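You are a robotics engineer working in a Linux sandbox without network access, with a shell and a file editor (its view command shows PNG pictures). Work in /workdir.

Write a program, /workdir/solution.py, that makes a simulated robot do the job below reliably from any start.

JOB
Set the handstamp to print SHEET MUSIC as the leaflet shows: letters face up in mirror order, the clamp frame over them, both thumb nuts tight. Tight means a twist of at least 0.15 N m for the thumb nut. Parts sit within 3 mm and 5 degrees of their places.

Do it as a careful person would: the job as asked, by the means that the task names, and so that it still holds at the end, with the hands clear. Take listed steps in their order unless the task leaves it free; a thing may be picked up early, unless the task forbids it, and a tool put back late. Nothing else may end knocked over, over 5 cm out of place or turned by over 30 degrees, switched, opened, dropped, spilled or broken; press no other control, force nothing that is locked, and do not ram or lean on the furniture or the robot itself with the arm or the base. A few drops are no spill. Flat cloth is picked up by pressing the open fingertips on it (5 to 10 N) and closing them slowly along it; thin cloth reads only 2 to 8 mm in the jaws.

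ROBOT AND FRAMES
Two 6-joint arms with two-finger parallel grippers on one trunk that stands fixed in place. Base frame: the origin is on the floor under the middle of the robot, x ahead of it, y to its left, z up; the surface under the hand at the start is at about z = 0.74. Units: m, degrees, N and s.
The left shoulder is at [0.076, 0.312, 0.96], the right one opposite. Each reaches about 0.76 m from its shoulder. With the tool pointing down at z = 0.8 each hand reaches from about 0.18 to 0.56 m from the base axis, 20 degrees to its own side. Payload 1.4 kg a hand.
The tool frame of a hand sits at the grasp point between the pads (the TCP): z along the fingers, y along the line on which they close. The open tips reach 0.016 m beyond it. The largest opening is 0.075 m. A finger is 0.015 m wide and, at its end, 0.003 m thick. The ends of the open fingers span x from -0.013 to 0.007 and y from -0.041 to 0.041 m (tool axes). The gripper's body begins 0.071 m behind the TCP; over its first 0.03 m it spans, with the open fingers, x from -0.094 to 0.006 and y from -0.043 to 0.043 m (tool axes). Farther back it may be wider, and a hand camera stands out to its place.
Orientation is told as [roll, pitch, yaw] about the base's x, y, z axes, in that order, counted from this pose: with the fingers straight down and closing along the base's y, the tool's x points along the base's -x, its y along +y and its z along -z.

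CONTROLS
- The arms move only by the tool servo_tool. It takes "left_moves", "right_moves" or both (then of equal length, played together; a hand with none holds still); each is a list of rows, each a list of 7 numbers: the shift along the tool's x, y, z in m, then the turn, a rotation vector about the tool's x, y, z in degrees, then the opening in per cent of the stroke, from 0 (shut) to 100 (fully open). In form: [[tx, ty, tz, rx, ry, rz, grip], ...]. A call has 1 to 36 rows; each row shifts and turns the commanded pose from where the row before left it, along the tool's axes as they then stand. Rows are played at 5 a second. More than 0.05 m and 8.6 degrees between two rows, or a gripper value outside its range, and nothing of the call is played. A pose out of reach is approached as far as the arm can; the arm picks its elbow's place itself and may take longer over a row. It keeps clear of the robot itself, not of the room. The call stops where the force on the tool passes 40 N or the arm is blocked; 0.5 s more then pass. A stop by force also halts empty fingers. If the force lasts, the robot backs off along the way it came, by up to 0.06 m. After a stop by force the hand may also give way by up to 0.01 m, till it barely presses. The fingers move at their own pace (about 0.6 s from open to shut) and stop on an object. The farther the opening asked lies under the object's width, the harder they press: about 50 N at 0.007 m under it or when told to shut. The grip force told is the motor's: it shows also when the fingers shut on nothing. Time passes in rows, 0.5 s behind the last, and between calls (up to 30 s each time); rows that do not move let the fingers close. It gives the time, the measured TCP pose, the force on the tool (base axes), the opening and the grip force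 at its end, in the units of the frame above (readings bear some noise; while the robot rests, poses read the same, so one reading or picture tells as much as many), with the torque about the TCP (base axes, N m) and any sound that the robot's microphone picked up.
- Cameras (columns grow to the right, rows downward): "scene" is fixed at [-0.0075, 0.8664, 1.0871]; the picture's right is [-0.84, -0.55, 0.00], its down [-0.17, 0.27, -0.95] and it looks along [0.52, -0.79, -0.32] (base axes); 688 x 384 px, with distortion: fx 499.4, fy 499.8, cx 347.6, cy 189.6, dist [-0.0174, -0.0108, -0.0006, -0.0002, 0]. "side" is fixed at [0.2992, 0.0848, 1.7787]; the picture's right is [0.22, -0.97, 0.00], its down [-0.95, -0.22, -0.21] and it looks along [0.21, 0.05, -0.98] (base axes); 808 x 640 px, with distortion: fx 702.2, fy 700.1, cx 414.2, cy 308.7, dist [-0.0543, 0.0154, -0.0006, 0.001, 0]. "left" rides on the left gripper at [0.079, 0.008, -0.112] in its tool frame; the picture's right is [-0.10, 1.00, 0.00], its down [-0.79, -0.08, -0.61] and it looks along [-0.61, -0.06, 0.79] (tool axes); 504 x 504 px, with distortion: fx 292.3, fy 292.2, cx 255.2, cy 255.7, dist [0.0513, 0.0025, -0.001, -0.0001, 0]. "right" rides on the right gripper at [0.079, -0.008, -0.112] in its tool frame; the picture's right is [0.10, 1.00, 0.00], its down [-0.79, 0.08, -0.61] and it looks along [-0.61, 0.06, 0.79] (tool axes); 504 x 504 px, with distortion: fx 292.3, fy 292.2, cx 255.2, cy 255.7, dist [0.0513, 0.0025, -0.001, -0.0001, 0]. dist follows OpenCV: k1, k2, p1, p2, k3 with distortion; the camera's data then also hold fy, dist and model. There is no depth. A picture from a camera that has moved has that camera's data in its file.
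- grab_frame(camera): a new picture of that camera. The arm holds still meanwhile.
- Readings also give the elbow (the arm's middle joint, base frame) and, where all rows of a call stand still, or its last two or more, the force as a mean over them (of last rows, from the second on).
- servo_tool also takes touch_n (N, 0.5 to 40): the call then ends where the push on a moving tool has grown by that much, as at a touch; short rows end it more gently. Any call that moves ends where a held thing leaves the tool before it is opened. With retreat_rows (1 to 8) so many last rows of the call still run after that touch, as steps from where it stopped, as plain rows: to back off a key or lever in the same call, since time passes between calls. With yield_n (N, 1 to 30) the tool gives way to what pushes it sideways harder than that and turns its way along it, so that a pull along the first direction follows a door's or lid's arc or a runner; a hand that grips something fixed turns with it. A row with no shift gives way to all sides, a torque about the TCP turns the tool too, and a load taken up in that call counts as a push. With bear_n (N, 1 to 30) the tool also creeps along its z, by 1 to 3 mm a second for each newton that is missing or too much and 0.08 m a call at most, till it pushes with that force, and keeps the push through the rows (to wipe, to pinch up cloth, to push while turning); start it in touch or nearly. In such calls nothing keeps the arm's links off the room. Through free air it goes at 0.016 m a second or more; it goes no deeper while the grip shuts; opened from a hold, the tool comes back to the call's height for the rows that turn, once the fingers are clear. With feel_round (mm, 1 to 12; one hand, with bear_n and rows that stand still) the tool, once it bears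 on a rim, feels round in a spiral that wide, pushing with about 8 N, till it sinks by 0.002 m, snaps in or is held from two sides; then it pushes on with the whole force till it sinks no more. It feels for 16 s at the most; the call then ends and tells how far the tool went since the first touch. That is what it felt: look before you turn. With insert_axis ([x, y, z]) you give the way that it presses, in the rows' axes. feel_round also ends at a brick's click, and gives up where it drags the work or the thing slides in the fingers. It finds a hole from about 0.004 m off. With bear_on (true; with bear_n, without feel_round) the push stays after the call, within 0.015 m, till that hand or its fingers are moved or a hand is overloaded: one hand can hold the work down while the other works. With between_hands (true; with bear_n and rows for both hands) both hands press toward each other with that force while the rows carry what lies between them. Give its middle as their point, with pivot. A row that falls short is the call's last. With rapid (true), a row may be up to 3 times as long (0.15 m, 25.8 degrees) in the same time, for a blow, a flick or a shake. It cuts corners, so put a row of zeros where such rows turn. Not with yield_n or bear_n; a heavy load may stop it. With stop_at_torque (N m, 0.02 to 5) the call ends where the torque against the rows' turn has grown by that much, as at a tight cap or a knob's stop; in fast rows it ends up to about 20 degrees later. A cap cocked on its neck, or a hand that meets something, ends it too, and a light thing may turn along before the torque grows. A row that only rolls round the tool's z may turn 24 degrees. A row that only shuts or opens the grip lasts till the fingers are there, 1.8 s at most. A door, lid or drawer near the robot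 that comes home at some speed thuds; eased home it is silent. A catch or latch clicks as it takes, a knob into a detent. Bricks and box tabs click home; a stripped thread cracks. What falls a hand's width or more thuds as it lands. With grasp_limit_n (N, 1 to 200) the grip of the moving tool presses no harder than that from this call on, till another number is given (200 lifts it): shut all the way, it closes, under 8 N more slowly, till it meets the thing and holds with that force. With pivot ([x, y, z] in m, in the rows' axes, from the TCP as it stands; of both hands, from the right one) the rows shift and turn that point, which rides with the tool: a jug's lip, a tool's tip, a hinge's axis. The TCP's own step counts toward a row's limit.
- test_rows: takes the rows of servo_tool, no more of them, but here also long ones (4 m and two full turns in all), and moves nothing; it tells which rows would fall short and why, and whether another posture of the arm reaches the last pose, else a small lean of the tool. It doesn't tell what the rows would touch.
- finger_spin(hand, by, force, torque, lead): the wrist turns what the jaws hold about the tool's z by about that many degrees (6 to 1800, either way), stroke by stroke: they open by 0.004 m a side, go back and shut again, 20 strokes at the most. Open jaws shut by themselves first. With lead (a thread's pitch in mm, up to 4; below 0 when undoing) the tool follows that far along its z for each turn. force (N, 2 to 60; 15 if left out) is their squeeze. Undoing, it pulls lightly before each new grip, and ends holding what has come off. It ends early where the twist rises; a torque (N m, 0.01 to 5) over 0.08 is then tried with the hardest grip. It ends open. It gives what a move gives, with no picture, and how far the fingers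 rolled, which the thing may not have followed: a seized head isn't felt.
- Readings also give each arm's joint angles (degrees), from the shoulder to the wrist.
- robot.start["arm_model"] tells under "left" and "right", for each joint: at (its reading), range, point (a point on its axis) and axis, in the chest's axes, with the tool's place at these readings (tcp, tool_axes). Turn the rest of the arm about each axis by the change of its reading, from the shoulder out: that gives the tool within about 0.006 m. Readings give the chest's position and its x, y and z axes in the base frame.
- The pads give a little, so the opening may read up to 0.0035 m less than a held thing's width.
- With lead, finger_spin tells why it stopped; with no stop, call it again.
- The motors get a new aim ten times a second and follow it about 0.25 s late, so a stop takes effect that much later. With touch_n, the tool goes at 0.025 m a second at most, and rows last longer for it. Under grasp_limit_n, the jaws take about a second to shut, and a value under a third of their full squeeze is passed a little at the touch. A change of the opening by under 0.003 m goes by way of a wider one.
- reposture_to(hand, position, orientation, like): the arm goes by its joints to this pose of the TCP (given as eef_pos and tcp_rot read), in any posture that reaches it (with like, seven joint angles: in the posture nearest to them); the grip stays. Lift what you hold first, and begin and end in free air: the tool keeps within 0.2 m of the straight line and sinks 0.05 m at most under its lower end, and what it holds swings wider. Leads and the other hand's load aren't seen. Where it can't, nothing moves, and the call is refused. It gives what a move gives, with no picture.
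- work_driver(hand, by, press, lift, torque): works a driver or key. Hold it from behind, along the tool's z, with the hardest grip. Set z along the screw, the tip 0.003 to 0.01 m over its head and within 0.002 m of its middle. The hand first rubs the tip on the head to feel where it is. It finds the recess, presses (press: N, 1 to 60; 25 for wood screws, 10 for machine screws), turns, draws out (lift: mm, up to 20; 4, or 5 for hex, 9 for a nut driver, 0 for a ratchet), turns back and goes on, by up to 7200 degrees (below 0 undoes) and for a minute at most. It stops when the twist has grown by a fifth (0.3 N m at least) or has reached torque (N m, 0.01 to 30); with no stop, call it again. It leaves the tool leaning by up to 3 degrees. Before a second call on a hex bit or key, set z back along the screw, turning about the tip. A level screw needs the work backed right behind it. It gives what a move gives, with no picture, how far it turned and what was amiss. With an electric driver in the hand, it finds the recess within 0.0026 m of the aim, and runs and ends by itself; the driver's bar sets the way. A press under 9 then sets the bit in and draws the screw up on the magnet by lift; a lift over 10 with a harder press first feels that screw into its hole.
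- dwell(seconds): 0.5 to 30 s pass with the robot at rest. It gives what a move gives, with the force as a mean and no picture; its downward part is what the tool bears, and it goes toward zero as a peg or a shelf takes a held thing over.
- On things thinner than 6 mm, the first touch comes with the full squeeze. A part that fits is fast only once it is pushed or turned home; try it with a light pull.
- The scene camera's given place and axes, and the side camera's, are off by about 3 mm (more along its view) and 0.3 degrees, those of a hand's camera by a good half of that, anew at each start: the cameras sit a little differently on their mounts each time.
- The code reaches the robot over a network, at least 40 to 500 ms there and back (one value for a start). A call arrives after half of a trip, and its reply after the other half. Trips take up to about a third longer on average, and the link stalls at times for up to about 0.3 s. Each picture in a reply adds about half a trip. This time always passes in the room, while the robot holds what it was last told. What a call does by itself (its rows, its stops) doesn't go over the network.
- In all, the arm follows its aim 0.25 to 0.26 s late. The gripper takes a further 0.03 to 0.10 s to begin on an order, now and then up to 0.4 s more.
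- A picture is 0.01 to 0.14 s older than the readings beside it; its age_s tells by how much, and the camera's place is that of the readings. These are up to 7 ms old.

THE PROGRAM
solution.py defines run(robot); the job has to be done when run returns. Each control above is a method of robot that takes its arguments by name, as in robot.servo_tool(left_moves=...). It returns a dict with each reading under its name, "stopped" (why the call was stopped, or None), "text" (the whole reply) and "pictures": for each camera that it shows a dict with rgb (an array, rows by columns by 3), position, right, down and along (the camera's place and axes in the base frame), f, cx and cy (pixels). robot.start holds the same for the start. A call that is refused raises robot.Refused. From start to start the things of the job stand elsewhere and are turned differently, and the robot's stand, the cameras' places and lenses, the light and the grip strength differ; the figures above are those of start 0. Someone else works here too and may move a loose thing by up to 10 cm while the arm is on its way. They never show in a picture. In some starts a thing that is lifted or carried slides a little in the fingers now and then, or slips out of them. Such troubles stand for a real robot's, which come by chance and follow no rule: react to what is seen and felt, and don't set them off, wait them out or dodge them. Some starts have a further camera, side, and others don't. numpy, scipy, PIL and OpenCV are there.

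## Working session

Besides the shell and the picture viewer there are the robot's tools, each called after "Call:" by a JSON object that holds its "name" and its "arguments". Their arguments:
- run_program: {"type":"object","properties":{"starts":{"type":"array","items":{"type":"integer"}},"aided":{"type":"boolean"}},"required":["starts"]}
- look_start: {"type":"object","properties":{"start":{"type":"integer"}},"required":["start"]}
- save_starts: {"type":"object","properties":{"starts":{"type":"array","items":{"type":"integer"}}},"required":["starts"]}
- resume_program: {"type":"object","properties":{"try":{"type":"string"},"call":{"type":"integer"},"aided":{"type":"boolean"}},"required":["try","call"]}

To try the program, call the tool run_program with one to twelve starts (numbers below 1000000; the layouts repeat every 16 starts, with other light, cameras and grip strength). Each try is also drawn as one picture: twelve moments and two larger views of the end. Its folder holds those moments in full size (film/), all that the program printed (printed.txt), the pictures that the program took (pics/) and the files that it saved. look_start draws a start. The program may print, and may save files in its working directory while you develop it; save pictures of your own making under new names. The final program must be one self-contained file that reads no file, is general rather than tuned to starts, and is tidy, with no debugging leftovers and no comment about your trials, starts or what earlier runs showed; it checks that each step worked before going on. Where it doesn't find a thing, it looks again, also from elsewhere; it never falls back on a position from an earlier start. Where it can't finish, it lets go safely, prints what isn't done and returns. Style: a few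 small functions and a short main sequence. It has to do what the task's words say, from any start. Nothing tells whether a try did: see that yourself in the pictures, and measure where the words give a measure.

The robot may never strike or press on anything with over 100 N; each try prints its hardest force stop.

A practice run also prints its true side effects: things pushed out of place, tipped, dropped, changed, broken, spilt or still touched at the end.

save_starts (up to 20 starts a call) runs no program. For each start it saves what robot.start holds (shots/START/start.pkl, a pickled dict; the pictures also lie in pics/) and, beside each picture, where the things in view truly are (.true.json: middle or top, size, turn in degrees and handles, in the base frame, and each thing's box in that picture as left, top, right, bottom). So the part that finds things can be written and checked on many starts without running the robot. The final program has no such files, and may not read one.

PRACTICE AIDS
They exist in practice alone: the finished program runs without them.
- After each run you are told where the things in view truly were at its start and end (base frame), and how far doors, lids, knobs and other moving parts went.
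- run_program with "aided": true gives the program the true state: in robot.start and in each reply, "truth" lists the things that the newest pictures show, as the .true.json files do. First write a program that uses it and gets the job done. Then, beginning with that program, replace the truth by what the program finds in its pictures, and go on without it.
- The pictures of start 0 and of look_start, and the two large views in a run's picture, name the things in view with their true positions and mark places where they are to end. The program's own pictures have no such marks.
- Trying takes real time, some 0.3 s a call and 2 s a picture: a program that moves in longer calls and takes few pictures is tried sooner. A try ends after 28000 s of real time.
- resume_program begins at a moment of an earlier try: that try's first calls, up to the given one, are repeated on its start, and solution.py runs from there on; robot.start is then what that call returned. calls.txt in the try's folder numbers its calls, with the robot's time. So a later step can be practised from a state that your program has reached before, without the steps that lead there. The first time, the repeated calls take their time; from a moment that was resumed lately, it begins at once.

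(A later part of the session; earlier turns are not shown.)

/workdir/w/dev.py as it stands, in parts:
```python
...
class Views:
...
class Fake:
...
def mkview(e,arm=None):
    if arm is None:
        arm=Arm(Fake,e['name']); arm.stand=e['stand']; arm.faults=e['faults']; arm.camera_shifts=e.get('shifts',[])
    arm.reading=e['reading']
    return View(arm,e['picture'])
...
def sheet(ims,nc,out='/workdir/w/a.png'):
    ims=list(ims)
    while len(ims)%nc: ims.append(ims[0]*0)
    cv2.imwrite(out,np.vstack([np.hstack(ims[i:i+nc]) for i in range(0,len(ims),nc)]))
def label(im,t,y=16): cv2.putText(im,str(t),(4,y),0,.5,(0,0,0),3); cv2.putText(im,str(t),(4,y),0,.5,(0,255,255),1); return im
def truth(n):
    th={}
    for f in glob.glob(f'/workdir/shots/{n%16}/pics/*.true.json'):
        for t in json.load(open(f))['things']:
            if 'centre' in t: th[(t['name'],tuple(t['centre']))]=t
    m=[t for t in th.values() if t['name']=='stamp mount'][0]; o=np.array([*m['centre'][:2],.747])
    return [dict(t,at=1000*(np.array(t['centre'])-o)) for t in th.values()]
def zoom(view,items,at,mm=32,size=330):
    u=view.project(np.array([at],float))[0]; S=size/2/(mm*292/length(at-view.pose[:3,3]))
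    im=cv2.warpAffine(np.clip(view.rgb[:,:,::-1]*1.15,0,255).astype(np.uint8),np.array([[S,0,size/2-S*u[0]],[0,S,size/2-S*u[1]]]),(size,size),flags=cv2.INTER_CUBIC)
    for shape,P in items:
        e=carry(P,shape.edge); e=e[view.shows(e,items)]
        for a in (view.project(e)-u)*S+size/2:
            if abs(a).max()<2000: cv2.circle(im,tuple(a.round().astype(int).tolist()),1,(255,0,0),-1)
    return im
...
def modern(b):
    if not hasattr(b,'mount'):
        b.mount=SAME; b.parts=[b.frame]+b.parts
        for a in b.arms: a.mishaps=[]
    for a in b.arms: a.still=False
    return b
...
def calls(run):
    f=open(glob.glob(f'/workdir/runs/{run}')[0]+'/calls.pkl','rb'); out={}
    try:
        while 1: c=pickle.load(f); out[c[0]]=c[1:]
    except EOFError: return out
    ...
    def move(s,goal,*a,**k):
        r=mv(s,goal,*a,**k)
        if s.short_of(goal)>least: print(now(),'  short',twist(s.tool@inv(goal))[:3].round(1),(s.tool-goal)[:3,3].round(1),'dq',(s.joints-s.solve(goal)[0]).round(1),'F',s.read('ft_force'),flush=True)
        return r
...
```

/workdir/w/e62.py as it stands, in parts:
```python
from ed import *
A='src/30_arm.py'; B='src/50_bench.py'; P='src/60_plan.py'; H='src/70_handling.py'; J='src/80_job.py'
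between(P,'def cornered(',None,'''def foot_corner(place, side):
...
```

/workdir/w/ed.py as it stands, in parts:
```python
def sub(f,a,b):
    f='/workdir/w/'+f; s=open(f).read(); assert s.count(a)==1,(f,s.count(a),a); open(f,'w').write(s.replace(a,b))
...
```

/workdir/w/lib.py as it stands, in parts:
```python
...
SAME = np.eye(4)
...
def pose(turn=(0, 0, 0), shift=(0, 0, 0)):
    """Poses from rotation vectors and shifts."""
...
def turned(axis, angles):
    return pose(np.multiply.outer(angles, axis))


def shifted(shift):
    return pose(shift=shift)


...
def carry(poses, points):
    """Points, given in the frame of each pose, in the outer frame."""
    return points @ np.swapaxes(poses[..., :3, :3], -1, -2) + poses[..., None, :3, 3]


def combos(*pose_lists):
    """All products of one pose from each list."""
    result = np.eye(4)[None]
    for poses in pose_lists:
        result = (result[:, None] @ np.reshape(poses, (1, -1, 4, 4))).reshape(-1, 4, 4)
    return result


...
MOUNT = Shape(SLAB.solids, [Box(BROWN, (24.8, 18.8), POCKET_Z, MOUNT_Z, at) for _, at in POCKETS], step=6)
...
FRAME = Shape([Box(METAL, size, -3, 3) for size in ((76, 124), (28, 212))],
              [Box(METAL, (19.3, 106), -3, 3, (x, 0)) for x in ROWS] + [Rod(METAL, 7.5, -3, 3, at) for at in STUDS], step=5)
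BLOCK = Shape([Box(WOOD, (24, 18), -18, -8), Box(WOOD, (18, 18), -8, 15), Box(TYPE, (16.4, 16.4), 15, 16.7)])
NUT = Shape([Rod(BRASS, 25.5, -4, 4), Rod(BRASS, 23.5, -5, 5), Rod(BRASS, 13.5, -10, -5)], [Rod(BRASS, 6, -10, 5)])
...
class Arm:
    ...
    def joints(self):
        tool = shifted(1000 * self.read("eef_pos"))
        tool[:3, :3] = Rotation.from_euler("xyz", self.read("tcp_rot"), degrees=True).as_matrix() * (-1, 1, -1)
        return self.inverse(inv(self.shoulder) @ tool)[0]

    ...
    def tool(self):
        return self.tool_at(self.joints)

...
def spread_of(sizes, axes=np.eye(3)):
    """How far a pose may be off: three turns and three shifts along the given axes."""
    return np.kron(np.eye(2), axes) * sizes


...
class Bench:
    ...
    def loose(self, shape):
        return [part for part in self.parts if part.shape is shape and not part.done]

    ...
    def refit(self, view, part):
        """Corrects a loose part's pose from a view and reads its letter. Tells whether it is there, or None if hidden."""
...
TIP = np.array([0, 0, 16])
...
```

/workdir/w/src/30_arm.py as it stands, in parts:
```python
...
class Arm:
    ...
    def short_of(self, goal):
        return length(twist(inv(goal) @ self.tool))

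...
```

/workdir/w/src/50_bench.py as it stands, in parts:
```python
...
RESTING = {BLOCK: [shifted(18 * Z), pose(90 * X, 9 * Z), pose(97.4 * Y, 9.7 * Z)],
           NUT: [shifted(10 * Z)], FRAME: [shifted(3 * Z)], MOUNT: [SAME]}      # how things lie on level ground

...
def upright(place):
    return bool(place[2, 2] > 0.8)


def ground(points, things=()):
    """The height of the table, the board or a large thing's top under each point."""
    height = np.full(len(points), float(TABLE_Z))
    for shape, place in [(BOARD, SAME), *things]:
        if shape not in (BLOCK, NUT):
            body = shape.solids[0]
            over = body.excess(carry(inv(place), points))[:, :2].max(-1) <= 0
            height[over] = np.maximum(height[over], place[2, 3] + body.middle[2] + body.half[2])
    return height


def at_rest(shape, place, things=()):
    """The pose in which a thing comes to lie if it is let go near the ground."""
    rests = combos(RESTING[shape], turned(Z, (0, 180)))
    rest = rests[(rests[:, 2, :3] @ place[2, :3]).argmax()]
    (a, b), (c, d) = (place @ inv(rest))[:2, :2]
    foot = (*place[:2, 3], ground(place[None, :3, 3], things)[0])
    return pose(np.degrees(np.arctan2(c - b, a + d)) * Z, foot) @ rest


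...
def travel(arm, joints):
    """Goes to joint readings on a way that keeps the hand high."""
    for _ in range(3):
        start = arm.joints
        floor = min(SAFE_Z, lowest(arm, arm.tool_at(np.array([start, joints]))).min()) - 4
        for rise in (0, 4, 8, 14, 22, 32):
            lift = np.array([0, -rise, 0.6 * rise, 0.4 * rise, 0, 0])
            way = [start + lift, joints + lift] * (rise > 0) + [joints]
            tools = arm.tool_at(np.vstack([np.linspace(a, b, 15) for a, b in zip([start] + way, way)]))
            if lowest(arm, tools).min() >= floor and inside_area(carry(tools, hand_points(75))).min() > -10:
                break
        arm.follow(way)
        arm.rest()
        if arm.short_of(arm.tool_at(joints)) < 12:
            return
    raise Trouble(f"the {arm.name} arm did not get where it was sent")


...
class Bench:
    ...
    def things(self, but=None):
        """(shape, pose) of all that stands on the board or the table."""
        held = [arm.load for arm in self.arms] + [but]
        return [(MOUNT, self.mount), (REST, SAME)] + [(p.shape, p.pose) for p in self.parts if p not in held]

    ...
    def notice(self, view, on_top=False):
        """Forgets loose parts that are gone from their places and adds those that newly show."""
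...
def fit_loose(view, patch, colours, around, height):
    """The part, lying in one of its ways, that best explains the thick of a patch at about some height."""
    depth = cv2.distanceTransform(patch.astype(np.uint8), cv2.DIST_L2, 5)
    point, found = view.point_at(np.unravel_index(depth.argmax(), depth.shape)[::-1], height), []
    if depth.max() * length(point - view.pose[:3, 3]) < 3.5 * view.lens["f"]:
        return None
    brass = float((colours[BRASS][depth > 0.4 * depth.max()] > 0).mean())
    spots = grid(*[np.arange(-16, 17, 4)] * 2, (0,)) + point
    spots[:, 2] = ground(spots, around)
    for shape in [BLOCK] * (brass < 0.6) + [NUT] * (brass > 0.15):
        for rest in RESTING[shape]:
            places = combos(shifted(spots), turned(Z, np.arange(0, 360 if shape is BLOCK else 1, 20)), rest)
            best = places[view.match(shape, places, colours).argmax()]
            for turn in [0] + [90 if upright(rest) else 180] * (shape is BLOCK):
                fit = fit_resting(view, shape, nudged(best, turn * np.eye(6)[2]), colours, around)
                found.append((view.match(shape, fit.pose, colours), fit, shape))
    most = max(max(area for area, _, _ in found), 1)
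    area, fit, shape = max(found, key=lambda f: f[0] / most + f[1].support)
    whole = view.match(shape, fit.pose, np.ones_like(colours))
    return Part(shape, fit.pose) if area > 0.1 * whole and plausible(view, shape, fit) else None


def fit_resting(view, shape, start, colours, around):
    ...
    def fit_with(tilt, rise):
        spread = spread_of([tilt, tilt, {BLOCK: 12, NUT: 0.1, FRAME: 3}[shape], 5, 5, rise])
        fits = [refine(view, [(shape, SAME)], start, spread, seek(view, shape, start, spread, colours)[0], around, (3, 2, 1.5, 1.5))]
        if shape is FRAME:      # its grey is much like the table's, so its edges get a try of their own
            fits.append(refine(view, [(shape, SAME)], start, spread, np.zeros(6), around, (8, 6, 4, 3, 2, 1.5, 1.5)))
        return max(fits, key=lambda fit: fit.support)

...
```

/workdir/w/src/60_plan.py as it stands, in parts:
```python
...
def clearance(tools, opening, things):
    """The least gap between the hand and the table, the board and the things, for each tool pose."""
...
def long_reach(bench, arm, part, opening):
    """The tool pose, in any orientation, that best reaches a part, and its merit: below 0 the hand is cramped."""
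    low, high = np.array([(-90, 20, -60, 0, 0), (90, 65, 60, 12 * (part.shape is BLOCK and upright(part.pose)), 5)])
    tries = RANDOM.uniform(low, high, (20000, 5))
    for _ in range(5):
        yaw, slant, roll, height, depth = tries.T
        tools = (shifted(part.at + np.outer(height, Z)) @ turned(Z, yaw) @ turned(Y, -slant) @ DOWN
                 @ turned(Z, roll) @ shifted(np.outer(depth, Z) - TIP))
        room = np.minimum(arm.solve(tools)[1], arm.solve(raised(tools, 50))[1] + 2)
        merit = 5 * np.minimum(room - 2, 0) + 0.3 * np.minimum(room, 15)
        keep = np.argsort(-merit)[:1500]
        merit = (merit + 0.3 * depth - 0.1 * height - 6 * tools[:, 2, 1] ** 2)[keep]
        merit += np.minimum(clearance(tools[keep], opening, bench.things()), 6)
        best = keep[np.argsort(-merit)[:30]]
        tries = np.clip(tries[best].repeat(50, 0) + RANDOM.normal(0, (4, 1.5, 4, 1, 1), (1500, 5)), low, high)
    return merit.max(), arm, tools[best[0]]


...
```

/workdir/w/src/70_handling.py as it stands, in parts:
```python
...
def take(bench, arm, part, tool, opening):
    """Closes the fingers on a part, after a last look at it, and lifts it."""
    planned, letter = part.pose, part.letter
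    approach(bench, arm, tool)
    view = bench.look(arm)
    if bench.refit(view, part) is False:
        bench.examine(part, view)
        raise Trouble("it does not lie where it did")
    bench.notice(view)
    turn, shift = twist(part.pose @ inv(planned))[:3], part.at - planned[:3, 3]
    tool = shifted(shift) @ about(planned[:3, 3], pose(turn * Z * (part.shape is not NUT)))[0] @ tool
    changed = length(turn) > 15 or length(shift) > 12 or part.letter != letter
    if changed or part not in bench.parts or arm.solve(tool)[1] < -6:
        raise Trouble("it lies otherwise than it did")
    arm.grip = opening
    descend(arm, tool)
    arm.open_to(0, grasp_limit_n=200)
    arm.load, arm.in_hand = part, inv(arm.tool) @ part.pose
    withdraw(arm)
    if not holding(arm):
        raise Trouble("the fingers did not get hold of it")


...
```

```bash
cd /workdir; cat w/dev.py; cat stub.py; cat w/build.py; cat w/t43.py w/t60.py w/t62.py
```

```text
"""dev harness: logs every View, draws overlays"""
import pickle,time,sys,os,copy,json,glob
import lib
from lib import *
np.set_printoptions(precision=2,suppress=True,linewidth=170)
LOG=[]; CALLS=[0]; TRUTH=[None]
class Rob:
    def __init__(s,robot): s._r=robot; s.start=robot.start; s.Refused=robot.Refused
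    def __getattr__(s,n):
        if n.startswith('_'): raise AttributeError(n)
        f=getattr(s._r,n)
        def g(**k):
            CALLS[0]+=1; r=f(**k)
            for l in r.get('text','').splitlines():
                if any(w in l for w in ('thud','click','crack','sound','heard')): print(now(),'SOUND',l[:120],flush=True)
            pickle.dump((BASE[0]+CALLS[0],n,k,slim(r),BENCH[0] and [(a.told.copy(),a.aim) for a in BENCH[0].arms]),open('calls.pkl','ab'))
            if 'truth' in r: TRUTH[0]=r['truth']
            if r.get('stopped') and 'torque grew' not in r['stopped']: print(now(),'STOP',r['stopped'][:110],flush=True)
            return r
        return g
    def __getstate__(s): return {}
_init=View.__init__
def slim(r): return {k:v for k,v in r.items() if k not in('pictures','arm_model','text')}
def logged(s,arm,picture):
    _init(s,arm,picture); s.no=len(LOG)
    os.makedirs('views',exist_ok=True); LOG.append(0)
    pickle.dump(dict(call=BASE[0]+CALLS[0],name=arm.name,reading=slim(arm.reading),picture=picture,stand=arm.stand.copy(),faults=arm.faults.copy(),shifts=list(arm.camera_shifts),
        load=arm.load and (kind(arm.load.shape),arm.in_hand.copy()),bench=BENCH[0]),open(f'views/{s.no}.pkl','wb'))
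BENCH=[None]
class Views:
    def __init__(s,run): s.d=glob.glob(f'/workdir/runs/{run}')[0]; s.old=pickle.load(open(s.d+'/views.pkl','rb')) if os.path.exists(s.d+'/views.pkl') else None
    def __len__(s): return len(s.old or os.listdir(s.d+'/views'))
    def __getitem__(s,k): return s.old[k] if s.old else pickle.load(open(f'{s.d}/views/{k%len(s)}.pkl','rb'))
def kind(s): return [n for n in 'BOARD MOUNT REST FRAME BLOCK NUT STUD SLAB'.split() if getattr(lib,n) is s][0]
def record(): View.__init__=logged
def dump(): pass
class Fake:
    start={'chest position':[0,0,.96],**{n+k:v for n in ('left','right') for k,v in (('_eef_pos',[.3,0,1.]),('_tcp_rot',[0,0,0.]))}}
def mkview(e,arm=None):
    if arm is None:
        arm=Arm(Fake,e['name']); arm.stand=e['stand']; arm.faults=e['faults']; arm.camera_shifts=e.get('shifts',[])
    arm.reading=e['reading']
    return View(arm,e['picture'])
def overlay(view,items,sc=2,col=(0,255,255)):
    im=cv2.resize(np.clip(view.rgb[:,:,::-1]*1.2,0,255).astype(np.uint8),None,fx=sc,fy=sc,interpolation=cv2.INTER_CUBIC)
    for shape,P in items:
        e=shape.edge; e=e[~shape.hides(e,(inv(P)@view.pose)[:3,3])]; u=view.project(e,P); u=u[view.sees(u)]
        for a in (u+.5)*sc-.5: im[max(0,int(round(a[1]))),max(0,int(round(a[0])))]=col
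    c,_=cv2.findContours(cv2.resize(view.clear,None,fx=sc,fy=sc),cv2.RETR_LIST,cv2.CHAIN_APPROX_SIMPLE); cv2.drawContours(im,c,-1,(255,0,255),1)
    return im
def sheet(ims,nc,out='/workdir/w/a.png'):
    ims=list(ims)
    while len(ims)%nc: ims.append(ims[0]*0)
    cv2.imwrite(out,np.vstack([np.hstack(ims[i:i+nc]) for i in range(0,len(ims),nc)]))
def label(im,t,y=16): cv2.putText(im,str(t),(4,y),0,.5,(0,0,0),3); cv2.putText(im,str(t),(4,y),0,.5,(0,255,255),1); return im
def truth(n):
    th={}
    for f in glob.glob(f'/workdir/shots/{n%16}/pics/*.true.json'):
        for t in json.load(open(f))['things']:
            if 'centre' in t: th[(t['name'],tuple(t['centre']))]=t
    m=[t for t in th.values() if t['name']=='stamp mount'][0]; o=np.array([*m['centre'][:2],.747])
    return [dict(t,at=1000*(np.array(t['centre'])-o)) for t in th.values()]
def zoom(view,items,at,mm=32,size=330):
    u=view.project(np.array([at],float))[0]; S=size/2/(mm*292/length(at-view.pose[:3,3]))
    im=cv2.warpAffine(np.clip(view.rgb[:,:,::-1]*1.15,0,255).astype(np.uint8),np.array([[S,0,size/2-S*u[0]],[0,S,size/2-S*u[1]]]),(size,size),flags=cv2.INTER_CUBIC)
    for shape,P in items:
        e=carry(P,shape.edge); e=e[view.shows(e,items)]
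        for a in (view.project(e)-u)*S+size/2:
            if abs(a).max()<2000: cv2.circle(im,tuple(a.round().astype(int).tolist()),1,(255,0,0),-1)
    return im
def _shape(n): return getattr(lib,n)
Shape.__reduce__=lambda s:(_shape,(kind(s),))
BASE=[0]
def save(bench,name):
    for a in bench.arms: a.reading=slim(a.reading)
    pickle.dump((bench,BASE[0]+CALLS[0]),open(name+'.pkl','wb')); print('==',name,'call',BASE[0]+CALLS[0],'t',max(a.reading['t'] for a in bench.arms),'cpu',round(time.process_time()),flush=True)
def load(robot,f):
    bench,BASE[0]=pickle.load(open(glob.glob('/workdir/runs/'+f+'.pkl')[0],'rb'))
    for a in bench.arms: a.robot=robot; a.reading=slim(robot.start); a.aim=getattr(a,'aim',None); a.told=getattr(a,'told',a.joints)
    BENCH[0]=bench
    return modern(bench)
def modern(b):
    if not hasattr(b,'mount'):
        b.mount=SAME; b.parts=[b.frame]+b.parts
        for a in b.arms: a.mishaps=[]
    for a in b.arms: a.still=False
    return b
def show(bench,n):
    T=truth(n)
    for q in bench.parts:
        t=min(T,key=lambda t:length(t['at']-q.at))
        print(' ',kind(q.shape),q.letter,t['name'][:9],(q.at-t['at']).round(1),'tilt %.0f/%d'%(angle_between(q.pose[:3,2],Z),t['tilt']))
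def F(arm): return f"F{arm.read('ft_force')} M{arm.read('moment')} op {arm.opening:.1f} t {arm.reading['t']} {arm.reading['stopped']}"
def prepare(robot,n):
    b=Bench(robot); t0=time.time()
    for a in b.arms:
        b.calibrate(a); print(a.name,len(a.sightings),a.faults[:6],a.stand[:3,3]+a.faults[15:],a.reading['t'],len(LOG),round(time.time()-t0))
    b.survey(); print('survey',len(LOG),round(time.time()-t0))
    for p in list(b.parts):
        if p.shape is BLOCK and upright(p.pose) and not p.letter and p in b.parts: b.examine(p)
    print('examined',len(LOG),round(time.time()-t0)); show(b,n)
    save(b,'surveyed'); return b
def err(b,arm,goal,tag=''):
    v=check_hold(b,arm); e=twist(inv(v.bench.pose@goal)@v.held.pose)
    print(tag,'err',e,'hand',twist(inv(arm.in_hand))[3:],'sup %.2f %.2f'%(v.held.support,v.bench.support),F(arm)); return v

T0=time.time()
def desc(tool): return f"sl{angle_between(tool[:3,2],-Z):.0f}{'c' if tool[2,0]<0 else 'b'} sk{np.degrees(np.arcsin(tool[2,1])):.0f}"
def now(): return f"c{BASE[0]+CALLS[0]} v{len(LOG)} {time.time()-T0:.0f}s"
def calls(run):
    f=open(glob.glob(f'/workdir/runs/{run}')[0]+'/calls.pkl','rb'); out={}
    try:
        while 1: c=pickle.load(f); out[c[0]]=c[1:]
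    except EOFError: return out
def trace(least=5):
    mv=Arm.move
    def move(s,goal,*a,**k):
        r=mv(s,goal,*a,**k)
        if s.short_of(goal)>least: print(now(),'  short',twist(s.tool@inv(goal))[:3].round(1),(s.tool-goal)[:3,3].round(1),'dq',(s.joints-s.solve(goal)[0]).round(1),'F',s.read('ft_force'),flush=True)
        return r
    Arm.move=move
    def wrap(name,fmt):
        f=getattr(lib,name)
        def g(*a,**k):
            print(now(),name,fmt(*a),' '.join(f"{x.name[0]}{x.joints[2]-ELBOW_BEND:.0f}" for x in a if isinstance(x,Arm) and 0),flush=True); return f(*a,**k)
        setattr(lib,name,g)
    P=lambda p:f"{kind(p.shape)} {p.letter} {p.at.round()} up{p.pose[2,2]:.2f}"
    wrap('take',lambda b,arm,p,tool,o:f"{arm.name} {P(p)} {desc(tool)}")
    wrap('set_down',lambda b,arm,place:f"{place[:3,3].round()} up{place[2,2]:.2f} {desc(place@inv(arm.in_hand))}")
    wrap('seat_block',lambda b,arm,g:f"{g[-1][:3,3].round()} side{np.sign(g[0,0,2]):.0f} zx{(g[-1]@inv(arm.in_hand))[0,2]:.2f} {desc(g[-1]@inv(arm.in_hand))}")
    wrap('seat_frame',lambda b,arm,g:desc(g[-1]@inv(arm.in_hand))); wrap('start_nut',lambda b,arm,g:desc(g[-1]@inv(arm.in_hand)))
    wrap('fetch',lambda b,p:P(p)); wrap('search',lambda b,f:b.lost_at.round())

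def logging(name,fmt):
    f=getattr(lib,name)
    def g(*a,**k):
        r=f(*a,**k); t=fmt(r,*a)
        if t: print(now(),t,flush=True)
        return r
    setattr(lib,name,g)
def full(robot,resume=None,upto=99):
    """the whole job with logs in log.txt; only the program's own prints and a summary go to the reply"""
    import builtins,traceback
    robot=Rob(robot); record(); trace(); out=sys.stdout; sys.stdout=open('log.txt','w')
    def tell(*a): print(now(),*a,flush=True); print(now(),*a,file=out)
    lib.print=tell
    logging('turn_nut',lambda r,arm,tools:f"turn {len(tools)} {r:.2f} op {arm.opening:.1f} {arm.tool[:3,3].round(1)}")
    logging('check_hold',lambda r,b,arm:f"  held {twist(inv(r.mount)@arm.tool@arm.in_hand).round(1)} mount {twist(r.mount)[2:].round(1)} {'R' if r.registered else '-'} op {arm.opening:.1f}")
    logging('dip',lambda r,arm,mount,place,side,stages:stages is not EASE and (f"  dip {r.round(1)}" if stages is PRESS else f"    slide {r.round(1)}"))
    logging('reads_right',lambda r,view,letter,place,sl:not r and f"  unread {letter}")
    logging('sink',lambda r,arm,place,offs,w=0:f"  sink {np.round(offs[0])} {held_at(arm,place).round(1)}")
    ho=Bench.height_of; Bench.height_of=lambda s,p:(lambda h:(print(now(),'HEIGHT',kind(p.shape),round(h,1)),h)[1])(ho(s,p))
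    logging('fit_mount',lambda r,*a:0<r.support<0.4 and f"  weak mount {r.support:.2f} {twist(r.pose).round(1)}")
    n=[0]; init=Bench.__init__; persist=lib.persist; cal=Bench.calibrate; sur=Bench.survey
    def init2(s,robot):
        if resume: s.__dict__.update(load(robot,resume).__dict__)
        else: init(s,robot)
        BENCH[0]=s
    Bench.__init__=init2
    first=int(resume.split('step')[1]) if resume else 0
    if resume: Bench.calibrate=lambda s,a:None; Bench.survey=lambda s:setattr(Bench,'survey',sur)
    def persist2(b,what,*a):
        n[0]+=1
        if n[0]-1<first or n[0]-1>=upto: return
        save(b,f'step{n[0]-1}'); print(what,'|',' '.join(f"{p.letter or kind(p.shape)[0].lower()}{p.at[:2].round().astype(int)}" for p in b.parts if not p.done))
        persist(b,what,*a)
    lib.persist=persist2
    try: lib.run(robot); save(BENCH[0],'end')
    except Exception: tell(traceback.format_exc()[-700:])
    sys.stdout.flush(); sys.stdout=out
def from_view(robot,run,k):
    e=Views(run)[k]; b=modern(e['bench']); BASE[0]=e['call']; BENCH[0]=b
    for a in b.arms: a.robot=robot
    return b
def true(robot,arm,name,near=None):
    """true pose of a thing relative to the mount (aided runs)"""
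    T=robot.grab_frame(camera=arm.name)['truth']; T=T['things'] if isinstance(T,dict) else T
    M=[t for t in T if t['name']=='stamp mount']; TRUTH.append(M[0] if M else TRUTH[-1]); m=TRUTH[-1]
    C=[t for t in T if name in t['name']]
    if not C: return None
    o=np.array([*m['centre'][:2],.747]); rel=lambda t:1000*(np.array(t['centre'])-o)
    t=min(C,key=lambda t:length(rel(t)-(arm.tool[:3,3] if near is None else near)))
    return f"{rel(t).round(1)} yaw {t['yaw']-m['yaw']:.1f} tilt {t.get('tilt')} m{(1000*o[:2]).round(1)}"
import sys
open('/workdir/solution.py','w').write(f"""import os; os.environ['OMP_NUM_THREADS']='1'; os.environ['OPENBLAS_NUM_THREADS']='1'
import sys; sys.path.insert(0,'/workdir/w')
from dev import *
def run(robot): full(robot{''.join(','+a for a in sys.argv[1:])})
""")
import glob,sys
src=''.join(open(f).read() for f in sorted(glob.glob('/workdir/w/src/*.py'))).rstrip()+'\n'
open('/workdir/w/lib.py','w').write(src)
if 'final' in sys.argv: open('/workdir/solution.py','w').write(src)
print(len(src.splitlines()),'lines')
"""t43.py run "[ids]" scale ncols : views with the bench state known right after each (from the next view's record)"""
from dev import *
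V=Views(sys.argv[1]); ims=[]; sc=float(sys.argv[3]); after=len(sys.argv)>5
for k in eval(sys.argv[2]):
    e=V[k]; v=mkview(e); b=modern(V[min(k+1,len(V)-1)]['bench'] if after else e['bench'])
    items=[(s,p) for s,p in b.things()[2:]]+[(SLAB,b.mount)]
    im=overlay(v,items,sc,(255,255,0))
    if e['load']:
        for a in v.project(getattr(lib,e['load'][0]).edge,v.arm.tool@e['load'][1])*sc: cv2.circle(im,tuple(a.round().astype(int).tolist()),0,(0,0,255),-1)
    ims.append(label(im[:int(370*sc)],f"{k} c{e['call']} {e['name']} {v.pose[:3,3].round()}"))
sheet(ims,int(sys.argv[4]))
import sys
from dev import *
run=sys.argv[1]; V=Views(run); ims=[]
at=eval(sys.argv[3]) if len(sys.argv)>3 else (0,0,30); mm=float(sys.argv[4]) if len(sys.argv)>4 else 70
for k in eval(sys.argv[2]):
    e=V[k]; v=mkview(e); im=zoom(v,[],np.array(at,float),mm,int(sys.argv[5]) if len(sys.argv)>5 else 420); ims.append(label(im,f"{k} c{e['call']}"))
sheet(ims,int(sys.argv[6]) if len(sys.argv)>6 else 3)
import sys
from dev import *
# pairs of (run, view, point): zoom with known parts overlaid
ims=[]
for run,ks,at in eval(sys.argv[1]):
    V=Views(run)
    for k in ks:
        e=V[k]; v=mkview(e); b=e['bench']
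        items=[(p.shape,p.pose) for p in b.parts if length(p.at-at)<60 and p is not v.arm.load]
        ims.append(label(zoom(v,items,np.array(at,float),float(sys.argv[2]) if len(sys.argv)>2 else 45,320),f"{run[4:]} {k} c{e['call']}"))
sheet(ims,4)
```

```bash
cd /workdir/w; export OMP_NUM_THREADS=1; python3 t62.py "[('046_start14',[0,1],(161,281,3)),('046_start14',[6,7,8,9],(198,283,3))]" 40; python3 - <<'E'
from dev import *
C=calls('046_start14')
V=Views('046_start14'); b=V[0]['bench']; arm=b.arms[0]
for k in range(586,603):
    n,a,r,t=C[k]
    if 'left_eef_pos' in r:
        arm.reading=r; T=arm.tool
        print(k,n,len(a.get('left_moves',[])),len(a.get('right_moves',[])),carry(T,[TIP])[0].round(1),'z',T[:3,2].round(2),'y',T[:3,1].round(2),'op',round(arm.opening,1),r['left_ft_force'],r['stopped'])
for k in (0,1,2):
    for p in V[k]['bench'].parts:
        if p.shape is NUT: print(k,p.at,p.pose[:3,2])
for t in truth(14):
    if 'nut' in t['name']: print(t)
E
```

```text
586 servo_tool 16 0 [161.5 280.3  70.3] z [ 0.63 -0.01 -0.78] y [ 0.01  1.   -0.  ] op 74.6 [1.5, -0.1, 0.0] None
587 dwell 0 0 [161.5 280.3  70.1] z [ 0.63 -0.01 -0.78] y [ 0.01  1.   -0.  ] op 74.6 [1.0, -0.4, 0.3] None
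589 servo_tool 6 0 [160.8 281.1  21.4] z [ 0.63 -0.01 -0.78] y [ 0.01  1.   -0.  ] op 43.2 [0.6, -0.1, 1.0] None
590 servo_tool 6 0 [159.6 279.8   2.7] z [ 0.62 -0.01 -0.78] y [ 0.01  1.   -0.01] op 43.2 [-5.1, -0.9, 0.7] None
591 dwell 0 0 [159.6 279.8   2.7] z [ 0.62 -0.01 -0.78] y [ 0.01  1.   -0.01] op 43.2 [-4.4, -1.4, 1.0] None
592 servo_tool 4 0 [160.8 279.6   2.4] z [ 0.62 -0.01 -0.78] y [ 0.01  1.   -0.01] op 43.2 [-1.9, 0.0, 0.2] None
593 dwell 0 0 [160.8 279.6   2.4] z [ 0.62 -0.01 -0.78] y [ 0.01  1.   -0.01] op 43.2 [-2.3, 0.3, 0.4] None
594 servo_tool 4 0 [159.1 278.    1.2] z [ 0.63 -0.01 -0.78] y [ 0.01  1.   -0.01] op 43.2 [-9.1, -1.3, 0.9] None
595 dwell 0 0 [159.2 278.5   1.4] z [ 0.63 -0.01 -0.78] y [ 0.    1.   -0.01] op 43.2 [1.9, 0.4, -1.0] None
596 servo_tool 4 0 [163.8 280.7  10.1] z [ 0.63 -0.01 -0.77] y [ 0.  1. -0.] op 43.2 [-2.6, -0.7, 0.3] None
597 dwell 0 0 [163.8 280.7  10.1] z [ 0.63 -0.01 -0.77] y [ 0.  1. -0.] op 43.2 [-3.9, -0.9, 0.2] None
598 servo_tool 1 0 [163.9 280.8   8.7] z [ 0.63 -0.01 -0.77] y [ 0.01  1.   -0.01] op 0.3 [-2.4, -1.1, 0.5] None
599 servo_tool 9 0 [164.2 281.7  72. ] z [ 0.63 -0.01 -0.78] y [ 0.    1.   -0.01] op 0.3 [2.3, 0.3, -0.2] None
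600 dwell 0 0 [164.2 281.8  72.2] z [ 0.63 -0.01 -0.78] y [ 0.    1.   -0.01] op 0.3 [2.5, 0.6, -0.1] None
601 servo_tool 4 0 [163.8 281.5  77. ] z [ 0.63 -0.01 -0.78] y [ 0.    1.   -0.01] op 0.3 [1.0, -0.4, -0.8] None
602 servo_tool 1 0 [165.  281.7  84.6] z [ 0.64 -0.01 -0.77] y [ 0.01  1.   -0.01] op 75.1 [0.7, -0.3, -0.3] None
0 [160.99 280.9    2.67] [0.54 0.08 0.84]
0 [-211.03 -155.61    2.07] [-0.  0.  1.]
1 [-211.03 -155.61    2.07] [-0.  0.  1.]
2 [-210.97 -155.38    1.52] [-0. -0.  1.]
{'name': 'thumb nut', 'centre': [0.695, 0.379, 0.75], 'size': [0.026, 0.025, 0.015], 'yaw': -14.0, 'tilt': 34, 'foot_top_z': [0.735, 0.765], 'box': [237, 345, 250, 355], 'at': array([160., 279.,   3.])}
{'name': 'thumb nut', 'centre': [0.325, -0.055, 0.747], 'size': [0.026, 0.025, 0.015], 'yaw': -173.0, 'tilt': 0, 'foot_top_z': [0.74, 0.755], 'at': array([-210., -155.,    0.])}
```

View /workdir/w/a.png

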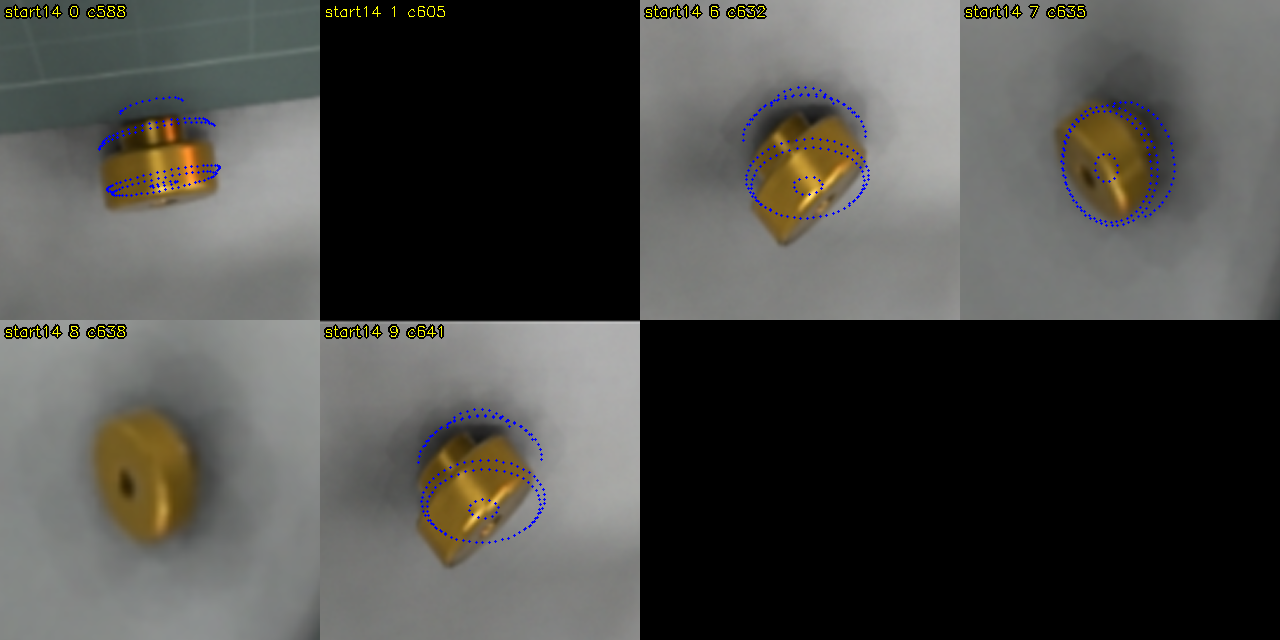

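```bash
cd /workdir/w; export OMP_NUM_THREADS=1; python3 - <<'E'
from dev import *
C=calls('046_start14')
V=Views('046_start14'); b=V[0]['bench']; arm=b.arms[0]
for k in range(586,600):
    n,a,r,t=C[k]
    if 'left_eef_pos' in r:
        arm.reading=r; T=arm.tool
        rows=np.array(a.get('left_moves',[[0]*7]))
        print(k,n[:5],carry(T,[TIP])[0].round(1),'q',arm.joints.round(2),'told',t[0][0].round(2),'rows',(arm.tool[:3,:3]@rows[:,:3].sum(0)*1000).round(1), r['left_joint angles'])
e=V[0]; v=mkview(e); b=e['bench']; v.mount=b.mount
p=b.loose(NUT)[0]; print(p.at,p.pose[:3,2]); print(b.refit(v,p),p.at,p.pose[:3,2])
E
grep -n "short" ../runs/040_start*/log.txt | wc -l; grep -n -A12 "fetch NUT" ../runs/040_start14/log.txt | head -40
```

```text
586 servo [161.5 280.3  70.3] q [-8.38 72.64 29.58 40.94 84.19 -5.58] told [-8.66 73.29 29.22 40.79 83.84 -5.67] rows [309.7 144.8 -12.2] [-8.4, 72.8, 0.0, 29.2, 41.1, 84.1, -5.6]
587 dwell [161.5 280.3  70.1] q [-8.38 72.63 29.64 40.89 84.19 -5.58] told [-8.66 73.29 29.22 40.79 83.84 -5.67] rows [0. 0. 0.] [-8.4, 72.8, 0.0, 29.2, 41.2, 84.1, -5.6]
589 servo [160.8 281.1  21.4] q [-8.55 73.71 38.67 30.61 83.94 -5.62] told [-8.6  74.47 38.35 30.51 83.88 -5.29] rows [ -0.2   0.9 -52.7] [-8.5, 73.8, 0.0, 38.5, 30.7, 84.0, -5.6]
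590 servo [159.6 279.8   2.7] q [-8.45 75.34 39.49 28.55 83.99 -5.49] told [-8.28 75.48 39.06 28.78 84.24 -5.29] rows [ -0.4  -2.4 -16. ] [-8.4, 75.5, 0.0, 39.2, 28.8, 84.0, -5.5]
591 dwell [159.6 279.8   2.7] q [-8.45 75.34 39.49 28.55 83.99 -5.49] told [-8.28 75.48 39.06 28.78 84.24 -5.29] rows [0. 0. 0.] [-8.4, 75.5, 0.0, 39.2, 28.8, 84.0, -5.5]
592 servo [160.8 279.6   2.4] q [-8.43 75.97 38.27 29.14 83.94 -5.56] told [-8.28 75.74 38.71 28.81 84.24 -5.29] rows [1.3 0.3 0.4] [-8.4, 75.8, 0.0, 38.5, 29.0, 84.0, -5.5]
593 dwell [160.8 279.6   2.4] q [-8.43 75.97 38.27 29.14 83.94 -5.56] told [-8.28 75.74 38.71 28.81 84.24 -5.29] rows [0. 0. 0.] [-8.4, 75.8, 0.0, 38.5, 29.0, 84.0, -5.5]
594 servo [159.1 278.    1.2] q [-8.27 74.79 41.07 27.29 84.14 -5.26] told [-8.32 75.05 39.21 28.37 84.24 -5.29] rows [1.1 0.8 4.1] [-8.3, 74.9, 0.0, 40.8, 27.5, 84.2, -5.2]
595 dwell [159.2 278.5   1.4] q [-8.31 74.84 40.93 27.38 84.18 -5.21] told [-8.32 75.05 39.21 28.37 84.24 -5.29] rows [0. 0. 0.] [-8.3, 74.9, 0.0, 40.8, 27.5, 84.2, -5.3]
596 servo [163.8 280.7  10.1] q [-8.44 75.17 38.6  28.69 84.13 -5.27] told [-8.6  75.75 38.71 28.81 83.88 -5.63] rows [1.7 2.5 2.6] [-8.5, 75.2, 0.0, 38.4, 28.8, 84.2, -5.3]
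597 dwell [163.8 280.7  10.1] q [-8.44 75.17 38.6  28.69 84.13 -5.27] told [-8.6  75.75 38.71 28.81 83.88 -5.63] rows [0. 0. 0.] [-8.5, 75.2, 0.0, 38.4, 28.8, 84.2, -5.3]
598 servo [163.9 280.8   8.7] q [-8.49 75.38 38.47 28.62 84.   -5.31] told [-8.6  75.75 38.71 28.81 83.88 -5.63] rows [0. 0. 0.] [-8.5, 75.4, 0.0, 38.3, 28.8, 84.0, -5.3]
599 servo [164.2 281.7  72. ] q [-8.53 74.27 26.06 42.54 84.02 -5.37] told [-8.63 73.   28.02 41.77 83.87 -5.48] rows [ 1.1 -0.8 71.9] [-8.5, 73.9, 0.0, 26.7, 42.2, 84.1, -5.4]
[160.99 280.9    2.67] [0.54 0.08 0.84]
True [165.16 280.35   3.89] [0.53 0.08 0.84]
0
126:c585 v112 1771s fetch NUT None [161. 281.   3.] up0.84 
127-c585 v112 1772s take left NUT None [161. 281.   3.] up0.84 sl39c sk1 
128-c597 v113 1790s fastening the left nut: the hand did not get down to it
129:c604 v113 1798s fetch NUT None [160. 280.   8.] up0.74 
130-c604 v113 1799s take left NUT None [160. 280.   8.] up0.74 sl40c sk-0 
131-c607 v113 1803s STOP stopped (left hand): the arm was blocked; the commanded pose is now the measured one
132-c610 v113 1808s STOP stopped in row 5 (left hand): the arm was blocked; the commanded pose is now the measured one
133-c613 v113 1814s STOP stopped in row 6 (left hand): the arm was blocked (hand on something outside); the commanded pose is now the m
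134-c615 v113 1817s fastening the left nut: the left arm did not get where it was sent
135:c620 v113 1822s fetch NUT None [160. 280.   8.] up0.74 
136-c620 v113 1824s take left NUT None [160. 280.   8.] up0.74 sl39c sk0 
137-c622 v113 1827s STOP stopped (left hand): the arm was blocked; the commanded pose is now the measured one
138-c625 v113 1832s STOP stopped in row 5 (left hand): the arm was blocked; the commanded pose is now the measured one
139-c628 v113 1838s STOP stopped in row 6 (left hand): the arm was blocked (hand on something outside); the commanded pose is now the m
140-c630 v113 1840s fastening the left nut: the left arm did not get where it was sent
141:c635 v113 1847s fetch NUT None [160. 280.   8.] up0.74 
142-c635 v113 1848s take left NUT None [160. 280.   8.] up0.74 sl40c sk0 
143-c636 v113 1852s STOP stopped in row 5 (left hand): the arm was blocked (hand on something outside); the commanded pose is now the m
144-c639 v113 1857s STOP stopped in row 5 (left hand): the arm was blocked (hand on something outside); the commanded pose is now the m
145-c643 v113 1862s STOP stopped in row 3 (left hand): the force on the tool passed its limit at 40 N (the readings are from after the 
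146-c645 v113 1865s fastening the left nut: the left arm did not get where it was sent
147:c649 v113 1873s fetch NUT None [160. 280.   8.] up0.74 
148-c649 v113 1874s take left NUT None [160. 280.   8.] up0.74 sl40c sk1 
149-c665 v114 1889s fastening the left nut: the hand did not get down to it
150:c671 v114 1894s fetch NUT None [157. 279.   8.] up0.74 
151-c671 v114 1895s take left NUT None [157. 279.   8.] up0.74 sl41c sk9 
152-c683 v115 1907s fastening the left nut: the hand did not get down to it
153:c688 v115 1911s fetch NUT None [158. 277.   7.] up0.74 
154-c688 v115 1913s take left NUT None [158. 277.   7.] up0.74 sl40c sk9 
155-c700 v116 1924s fastening the left nut: the hand did not get down to it
156:c705 v116 1930s fetch NUT None [160. 281.   6.] up0.75 
157-c705 v116 1931s take left NUT None [160. 281.   6.] up0.75 sl39c sk-1 
158-c709 v116 1936s STOP stopped (left hand): the arm was blocked; the commanded pose is now the measured one
159-c712 v116 1938s STOP stopped in row 4 (left hand): the arm was blocked; the commanded pose is now the measured one
160-c714 v116 1941s fastening the left nut: the left arm did not get where it was sent
161:c719 v116 1947s fetch NUT None [160. 281.   6.] up0.75 
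162-c719 v116 1948s take left NUT None [160. 281.   6.] up0.75 sl39c sk-1 
163-c731 v117 1964s set_down [160. 280.   8.] up0.74 sl39c sk-0 
164:c744 v118 1983s fetch NUT None [162. 282.   6.] up0.86 
165-c744 v118 1984s take left NUT None [162. 282.   6.] up0.86 sl40c sk-0 
```

```bash
cd /workdir/runs; for d in 033_start* 040_start*; do echo "$d: $(grep -hE ': (it|the|there) ' $d/log.txt | grep -v STOP | sed -E 's/^c[0-9]+ v[0-9]+ [0-9]+s //; s/(setting the letter|fastening the|putting the) //' | sort | uniq -c | sed -E 's/^ +//' | tr '\n' ';')"; done | cut -c1-420
```

```text
033_start1: 1 Stopped: the letter E could not be put in place. Not done: the letter E, the letter T, the letter M, the letter U, the letter S, the letter I, the letter C, the clamp frame, a thumb nut, a thumb nut.;2 the letter E: it is no longer where it was;2 the letter E: it lies otherwise than it did;
033_start10: 1 Stopped: the letter H could not be put in place. Not done: the letter H, the letter E, the letter E, the letter T, the letter M, the letter U, the letter S, the letter I, the letter C, the clamp frame, a thumb nut, a thumb nut.;6 the letter H: it is no longer where it was;1 the letter H: it lies otherwise than it did;
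033_start11: 1 Stopped: the letter C could not be put in place. Not done: the letter C, the clamp frame, a thumb nut, a thumb nut.;4 the letter C: the fingers did not get hold of it;1 the letter H: it did not go into its pocket;1 the letter M: it does not lie well in the fingers;
033_start12: 1 Stopped: the clamp frame could not be put in place. Not done: the clamp frame, a thumb nut, a thumb nut.;11 the clamp frame: it is not where it was;4 the letter C: it did not go into its pocket;2 the letter E: it did not go into its pocket;1 the letter E: it lies otherwise than it did;1 the letter H: it did not go into its pocket;2 the letter M: it did not go into its pocket;3 the letter U: it did not 
033_start2: 1 Stopped: the letter T could not be put in place. Not done: the letter T, the letter M, the letter U, the letter S, the letter I, the letter C, the clamp frame, a thumb nut, a thumb nut.;4 the letter E: it is no longer where it was;5 the letter T: it is no longer where it was;
033_start3: 1 the clamp frame: it is not where it was;1 the letter E: it does not lie well in the fingers;
033_start4: 4 a thumb nut: it is no longer where it was;3 a thumb nut: the hand met something on its way down;3 a thumb nut: the left arm was stopped on its way;1 the letter E: it does not lie well in the fingers;
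033_start5: 4 the letter S: it did not go into its pocket;1 the letter U: it does not lie well in the fingers;
033_start6: 1 a thumb nut: it is no longer where it was;1 the letter E: it does not lie well in the fingers;1 the letter H: it does not lie well in the fingers;1 the letter S: it is no longer where it was;
033_start7: 1 Stopped: the letter I could not be put in place. Not done: the letter I, the letter C, the clamp frame, a thumb nut, a thumb nut.;1 the letter E: the fingers did not get hold of it;1 the letter H: it does not lie well in the fingers;1 the letter H: the fingers did not get hold of it;6 the letter I: the fingers did not get hold of it;1 the letter U: it did not go into its pocket;
033_start8: 1 Stopped: the letter H could not be put in place. Not done: the letter H, the letter E, the letter E, the letter T, the letter M, the letter U, the letter S, the letter I, the letter C, the clamp frame, a thumb nut, a thumb nut.;2 the letter H: it is no longer where it was;1 the letter H: the fingers did not get hold of it;
033_start9: 1 Stopped: the clamp frame could not be put in place. Not done: the clamp frame, a thumb nut, a thumb nut.;11 the clamp frame: it is not where it was;1 the letter M: the fingers did not get hold of it;
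040_start13: 1 C: the hand did not get down to it;1 E: the hand did not get down to it;1 H: the hand did not get down to it;
040_start14: 1 E: the hand did not get down to it;1 S: it did not go into its pocket;1 left nut: the fingers did not get hold of it;4 left nut: the hand did not get down to it;4 left nut: the left arm did not get where it was sent;
040_start15: 
040_start16: 1 right nut: the fingers did not get hold of it;
040_start17: 1 S: it did not go into its pocket;1 left nut: it lies otherwise than it did;
040_start18: 1 M: it did not go into its pocket;1 left nut: it did not go onto its stud;1 left nut: the fingers did not get hold of it;
040_start19: 
040_start20: 
040_start21: 1 left nut: it lies otherwise than it did;
040_start22: 1 E: it lies otherwise than it did;1 M: it did not go into its pocket;1 M: the hand did not get down to it;1 T: it does not lie where it did;1 T: the fingers did not get hold of it;12 frame on: it did not go over the blocks;1 frame on: the hand did not get down to it;
040_start23: 1 H: it does not lie well in the fingers;
040_start24: 1 M: it does not lie well in the fingers;11 U: the hand did not get down to it;2 U: there is no place to put it;
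```

```bash
cd /workdir/w; export OMP_NUM_THREADS=1; cat ed.py; python3 - <<'E'
from ed import *
sub('src/50_bench.py','''           NUT: [shifted(10 * Z)], FRAME: [shifted(3 * Z)], MOUNT: [SAME]}      # how things lie on level ground''',
'''           NUT: [shifted(10 * Z), pose(45 * X, 11.8 * Z)],
           FRAME: [shifted(3 * Z)], MOUNT: [SAME]}      # how things lie on level ground''')
sub('src/50_bench.py','''    rests = combos(RESTING[shape], turned(Z, (0, 180)))
''','''    rests = RESTING[shape][:1] if upright(place) else RESTING[shape]
    rests = combos(rests, turned(Z, np.arange(0, 360, 5 if shape is NUT else 180)))
''')
sub('src/50_bench.py','''turned(Z, np.arange(0, 360 if shape is BLOCK else 1, 20)), rest)''','''turned(Z, np.arange(0, 1 if is_round(shape, rest) else 360, 20)), rest)''')
sub('src/50_bench.py','''        spread = spread_of([tilt, tilt, {BLOCK: 12, NUT: 0.1, FRAME: 3}[shape], 5, 5, rise])''',
'''        spread = spread_of([tilt, tilt, 0.1 if is_round(shape, start) else 3 if shape is FRAME else 12, 5, 5, rise])''')
sub('src/50_bench.py','''def ground(points, things=()):''','''def is_round(shape, place):
    """Whether a thing is the same however it is turned on the ground."""
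    return shape is NUT and upright(place)


def ground(points, things=()):''')
sub('src/70_handling.py','''pose(turn * Z * (part.shape is not NUT))''','''pose(turn * Z * (not is_round(part.shape, planned)))''')
sub('src/30_arm.py','''        for _ in range(3):
            if self.short_of(goal) > within:
                self.move(goal)''','''        for leniency in (1, 1, 1.3, 1.6, 2):
            if self.short_of(goal) > within * leniency:
                self.move(goal)''')
sub('src/60_plan.py','''        merit = (merit + 0.3 * depth - 0.1 * height - 6 * tools[:, 2, 1] ** 2)[keep]
        merit += np.minimum(clearance(tools[keep], opening, bench.things()), 6)
''','''        askew = 6 * tools[:, 2, 1] ** 2 + 20 * (part.shape is NUT) * (tools[:, :3, 1] @ part.pose[:3, 2]) ** 2
        merit = (merit + np.interp(depth, (0, 4, 6), (-4, 1, 1.5)) - 0.1 * height - askew)[keep]
        merit += np.interp(clearance(tools[keep], opening, bench.things()), (-50, 0, 6), (-100, 0, 6))
''')
sub('src/60_plan.py','''upright(part.pose)), 5)])''','''upright(part.pose)), 6)])''')
E
python3 build.py
cat > t70.py <<'E'
from dev import *
# notice anew in given views, without the loose nuts
ims=[]
for run,ks,at in eval(sys.argv[1]):
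    V=Views(run)
    for k in ks:
        e=V[k]; v=mkview(e); b=modern(e['bench']); v.mount=b.mount
        b.parts=[p for p in b.parts if p.shape is not NUT or p.done]
        b.notice(v)
        N=b.loose(NUT); print(run,k,[(p.at.round(1),p.pose[:3,2].round(2)) for p in N])
        ims.append(label(zoom(v,[(p.shape,p.pose) for p in N],np.array(at,float),40,260),f"{run[4:]} {k}"))
sheet(ims,5)
E
python3 t70.py "[('046_start14',[0],(161,281,3)),('046_start14',[6,7,8,9,10,11,12,13,14],(198,283,3)),('046_start14',[1],(-211,-156,3))]"
```

```text
def sub(f,a,b):
    f='/workdir/w/'+f; s=open(f).read(); assert s.count(a)==1,(f,s.count(a),a); open(f,'w').write(s.replace(a,b))
def between(f,a,b,new):
    f='/workdir/w/'+f; s=open(f).read(); assert s.count(a)==1,(f,s.count(a),a); i=s.index(a); j=s.index(b,i+len(a)) if b else len(s); open(f,'w').write(s[:i]+new+s[j:])
1715 lines
046_start14 0 [(array([161.8, 280.4,   5.9]), array([0.7 , 0.05, 0.71]))]
046_start14 6 [(array([201.6, 284.1,   5.2]), array([0.43, 0.56, 0.71]))]
046_start14 7 [(array([200.8, 284.3,   5.2]), array([0.32, 0.62, 0.72]))]
046_start14 8 [(array([201. , 284.2,   4.6]), array([-0.08, -0.7 ,  0.71]))]
046_start14 9 []
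046_start14 10 [(array([200.7, 284.4,   5.1]), array([0.32, 0.62, 0.71]))]
046_start14 11 []
046_start14 12 [(array([201.9, 280.9,   5.1]), array([0.44, 0.55, 0.71]))]
046_start14 13 [(array([200.6, 284. ,   5. ]), array([0.35, 0.61, 0.71]))]
046_start14 14 [(array([200.5, 284.2,   5.3]), array([0.32, 0.62, 0.71]))]
046_start14 1 [(array([-210.8, -155.1,    2.1]), array([ 0., -0.,  1.]))]
```

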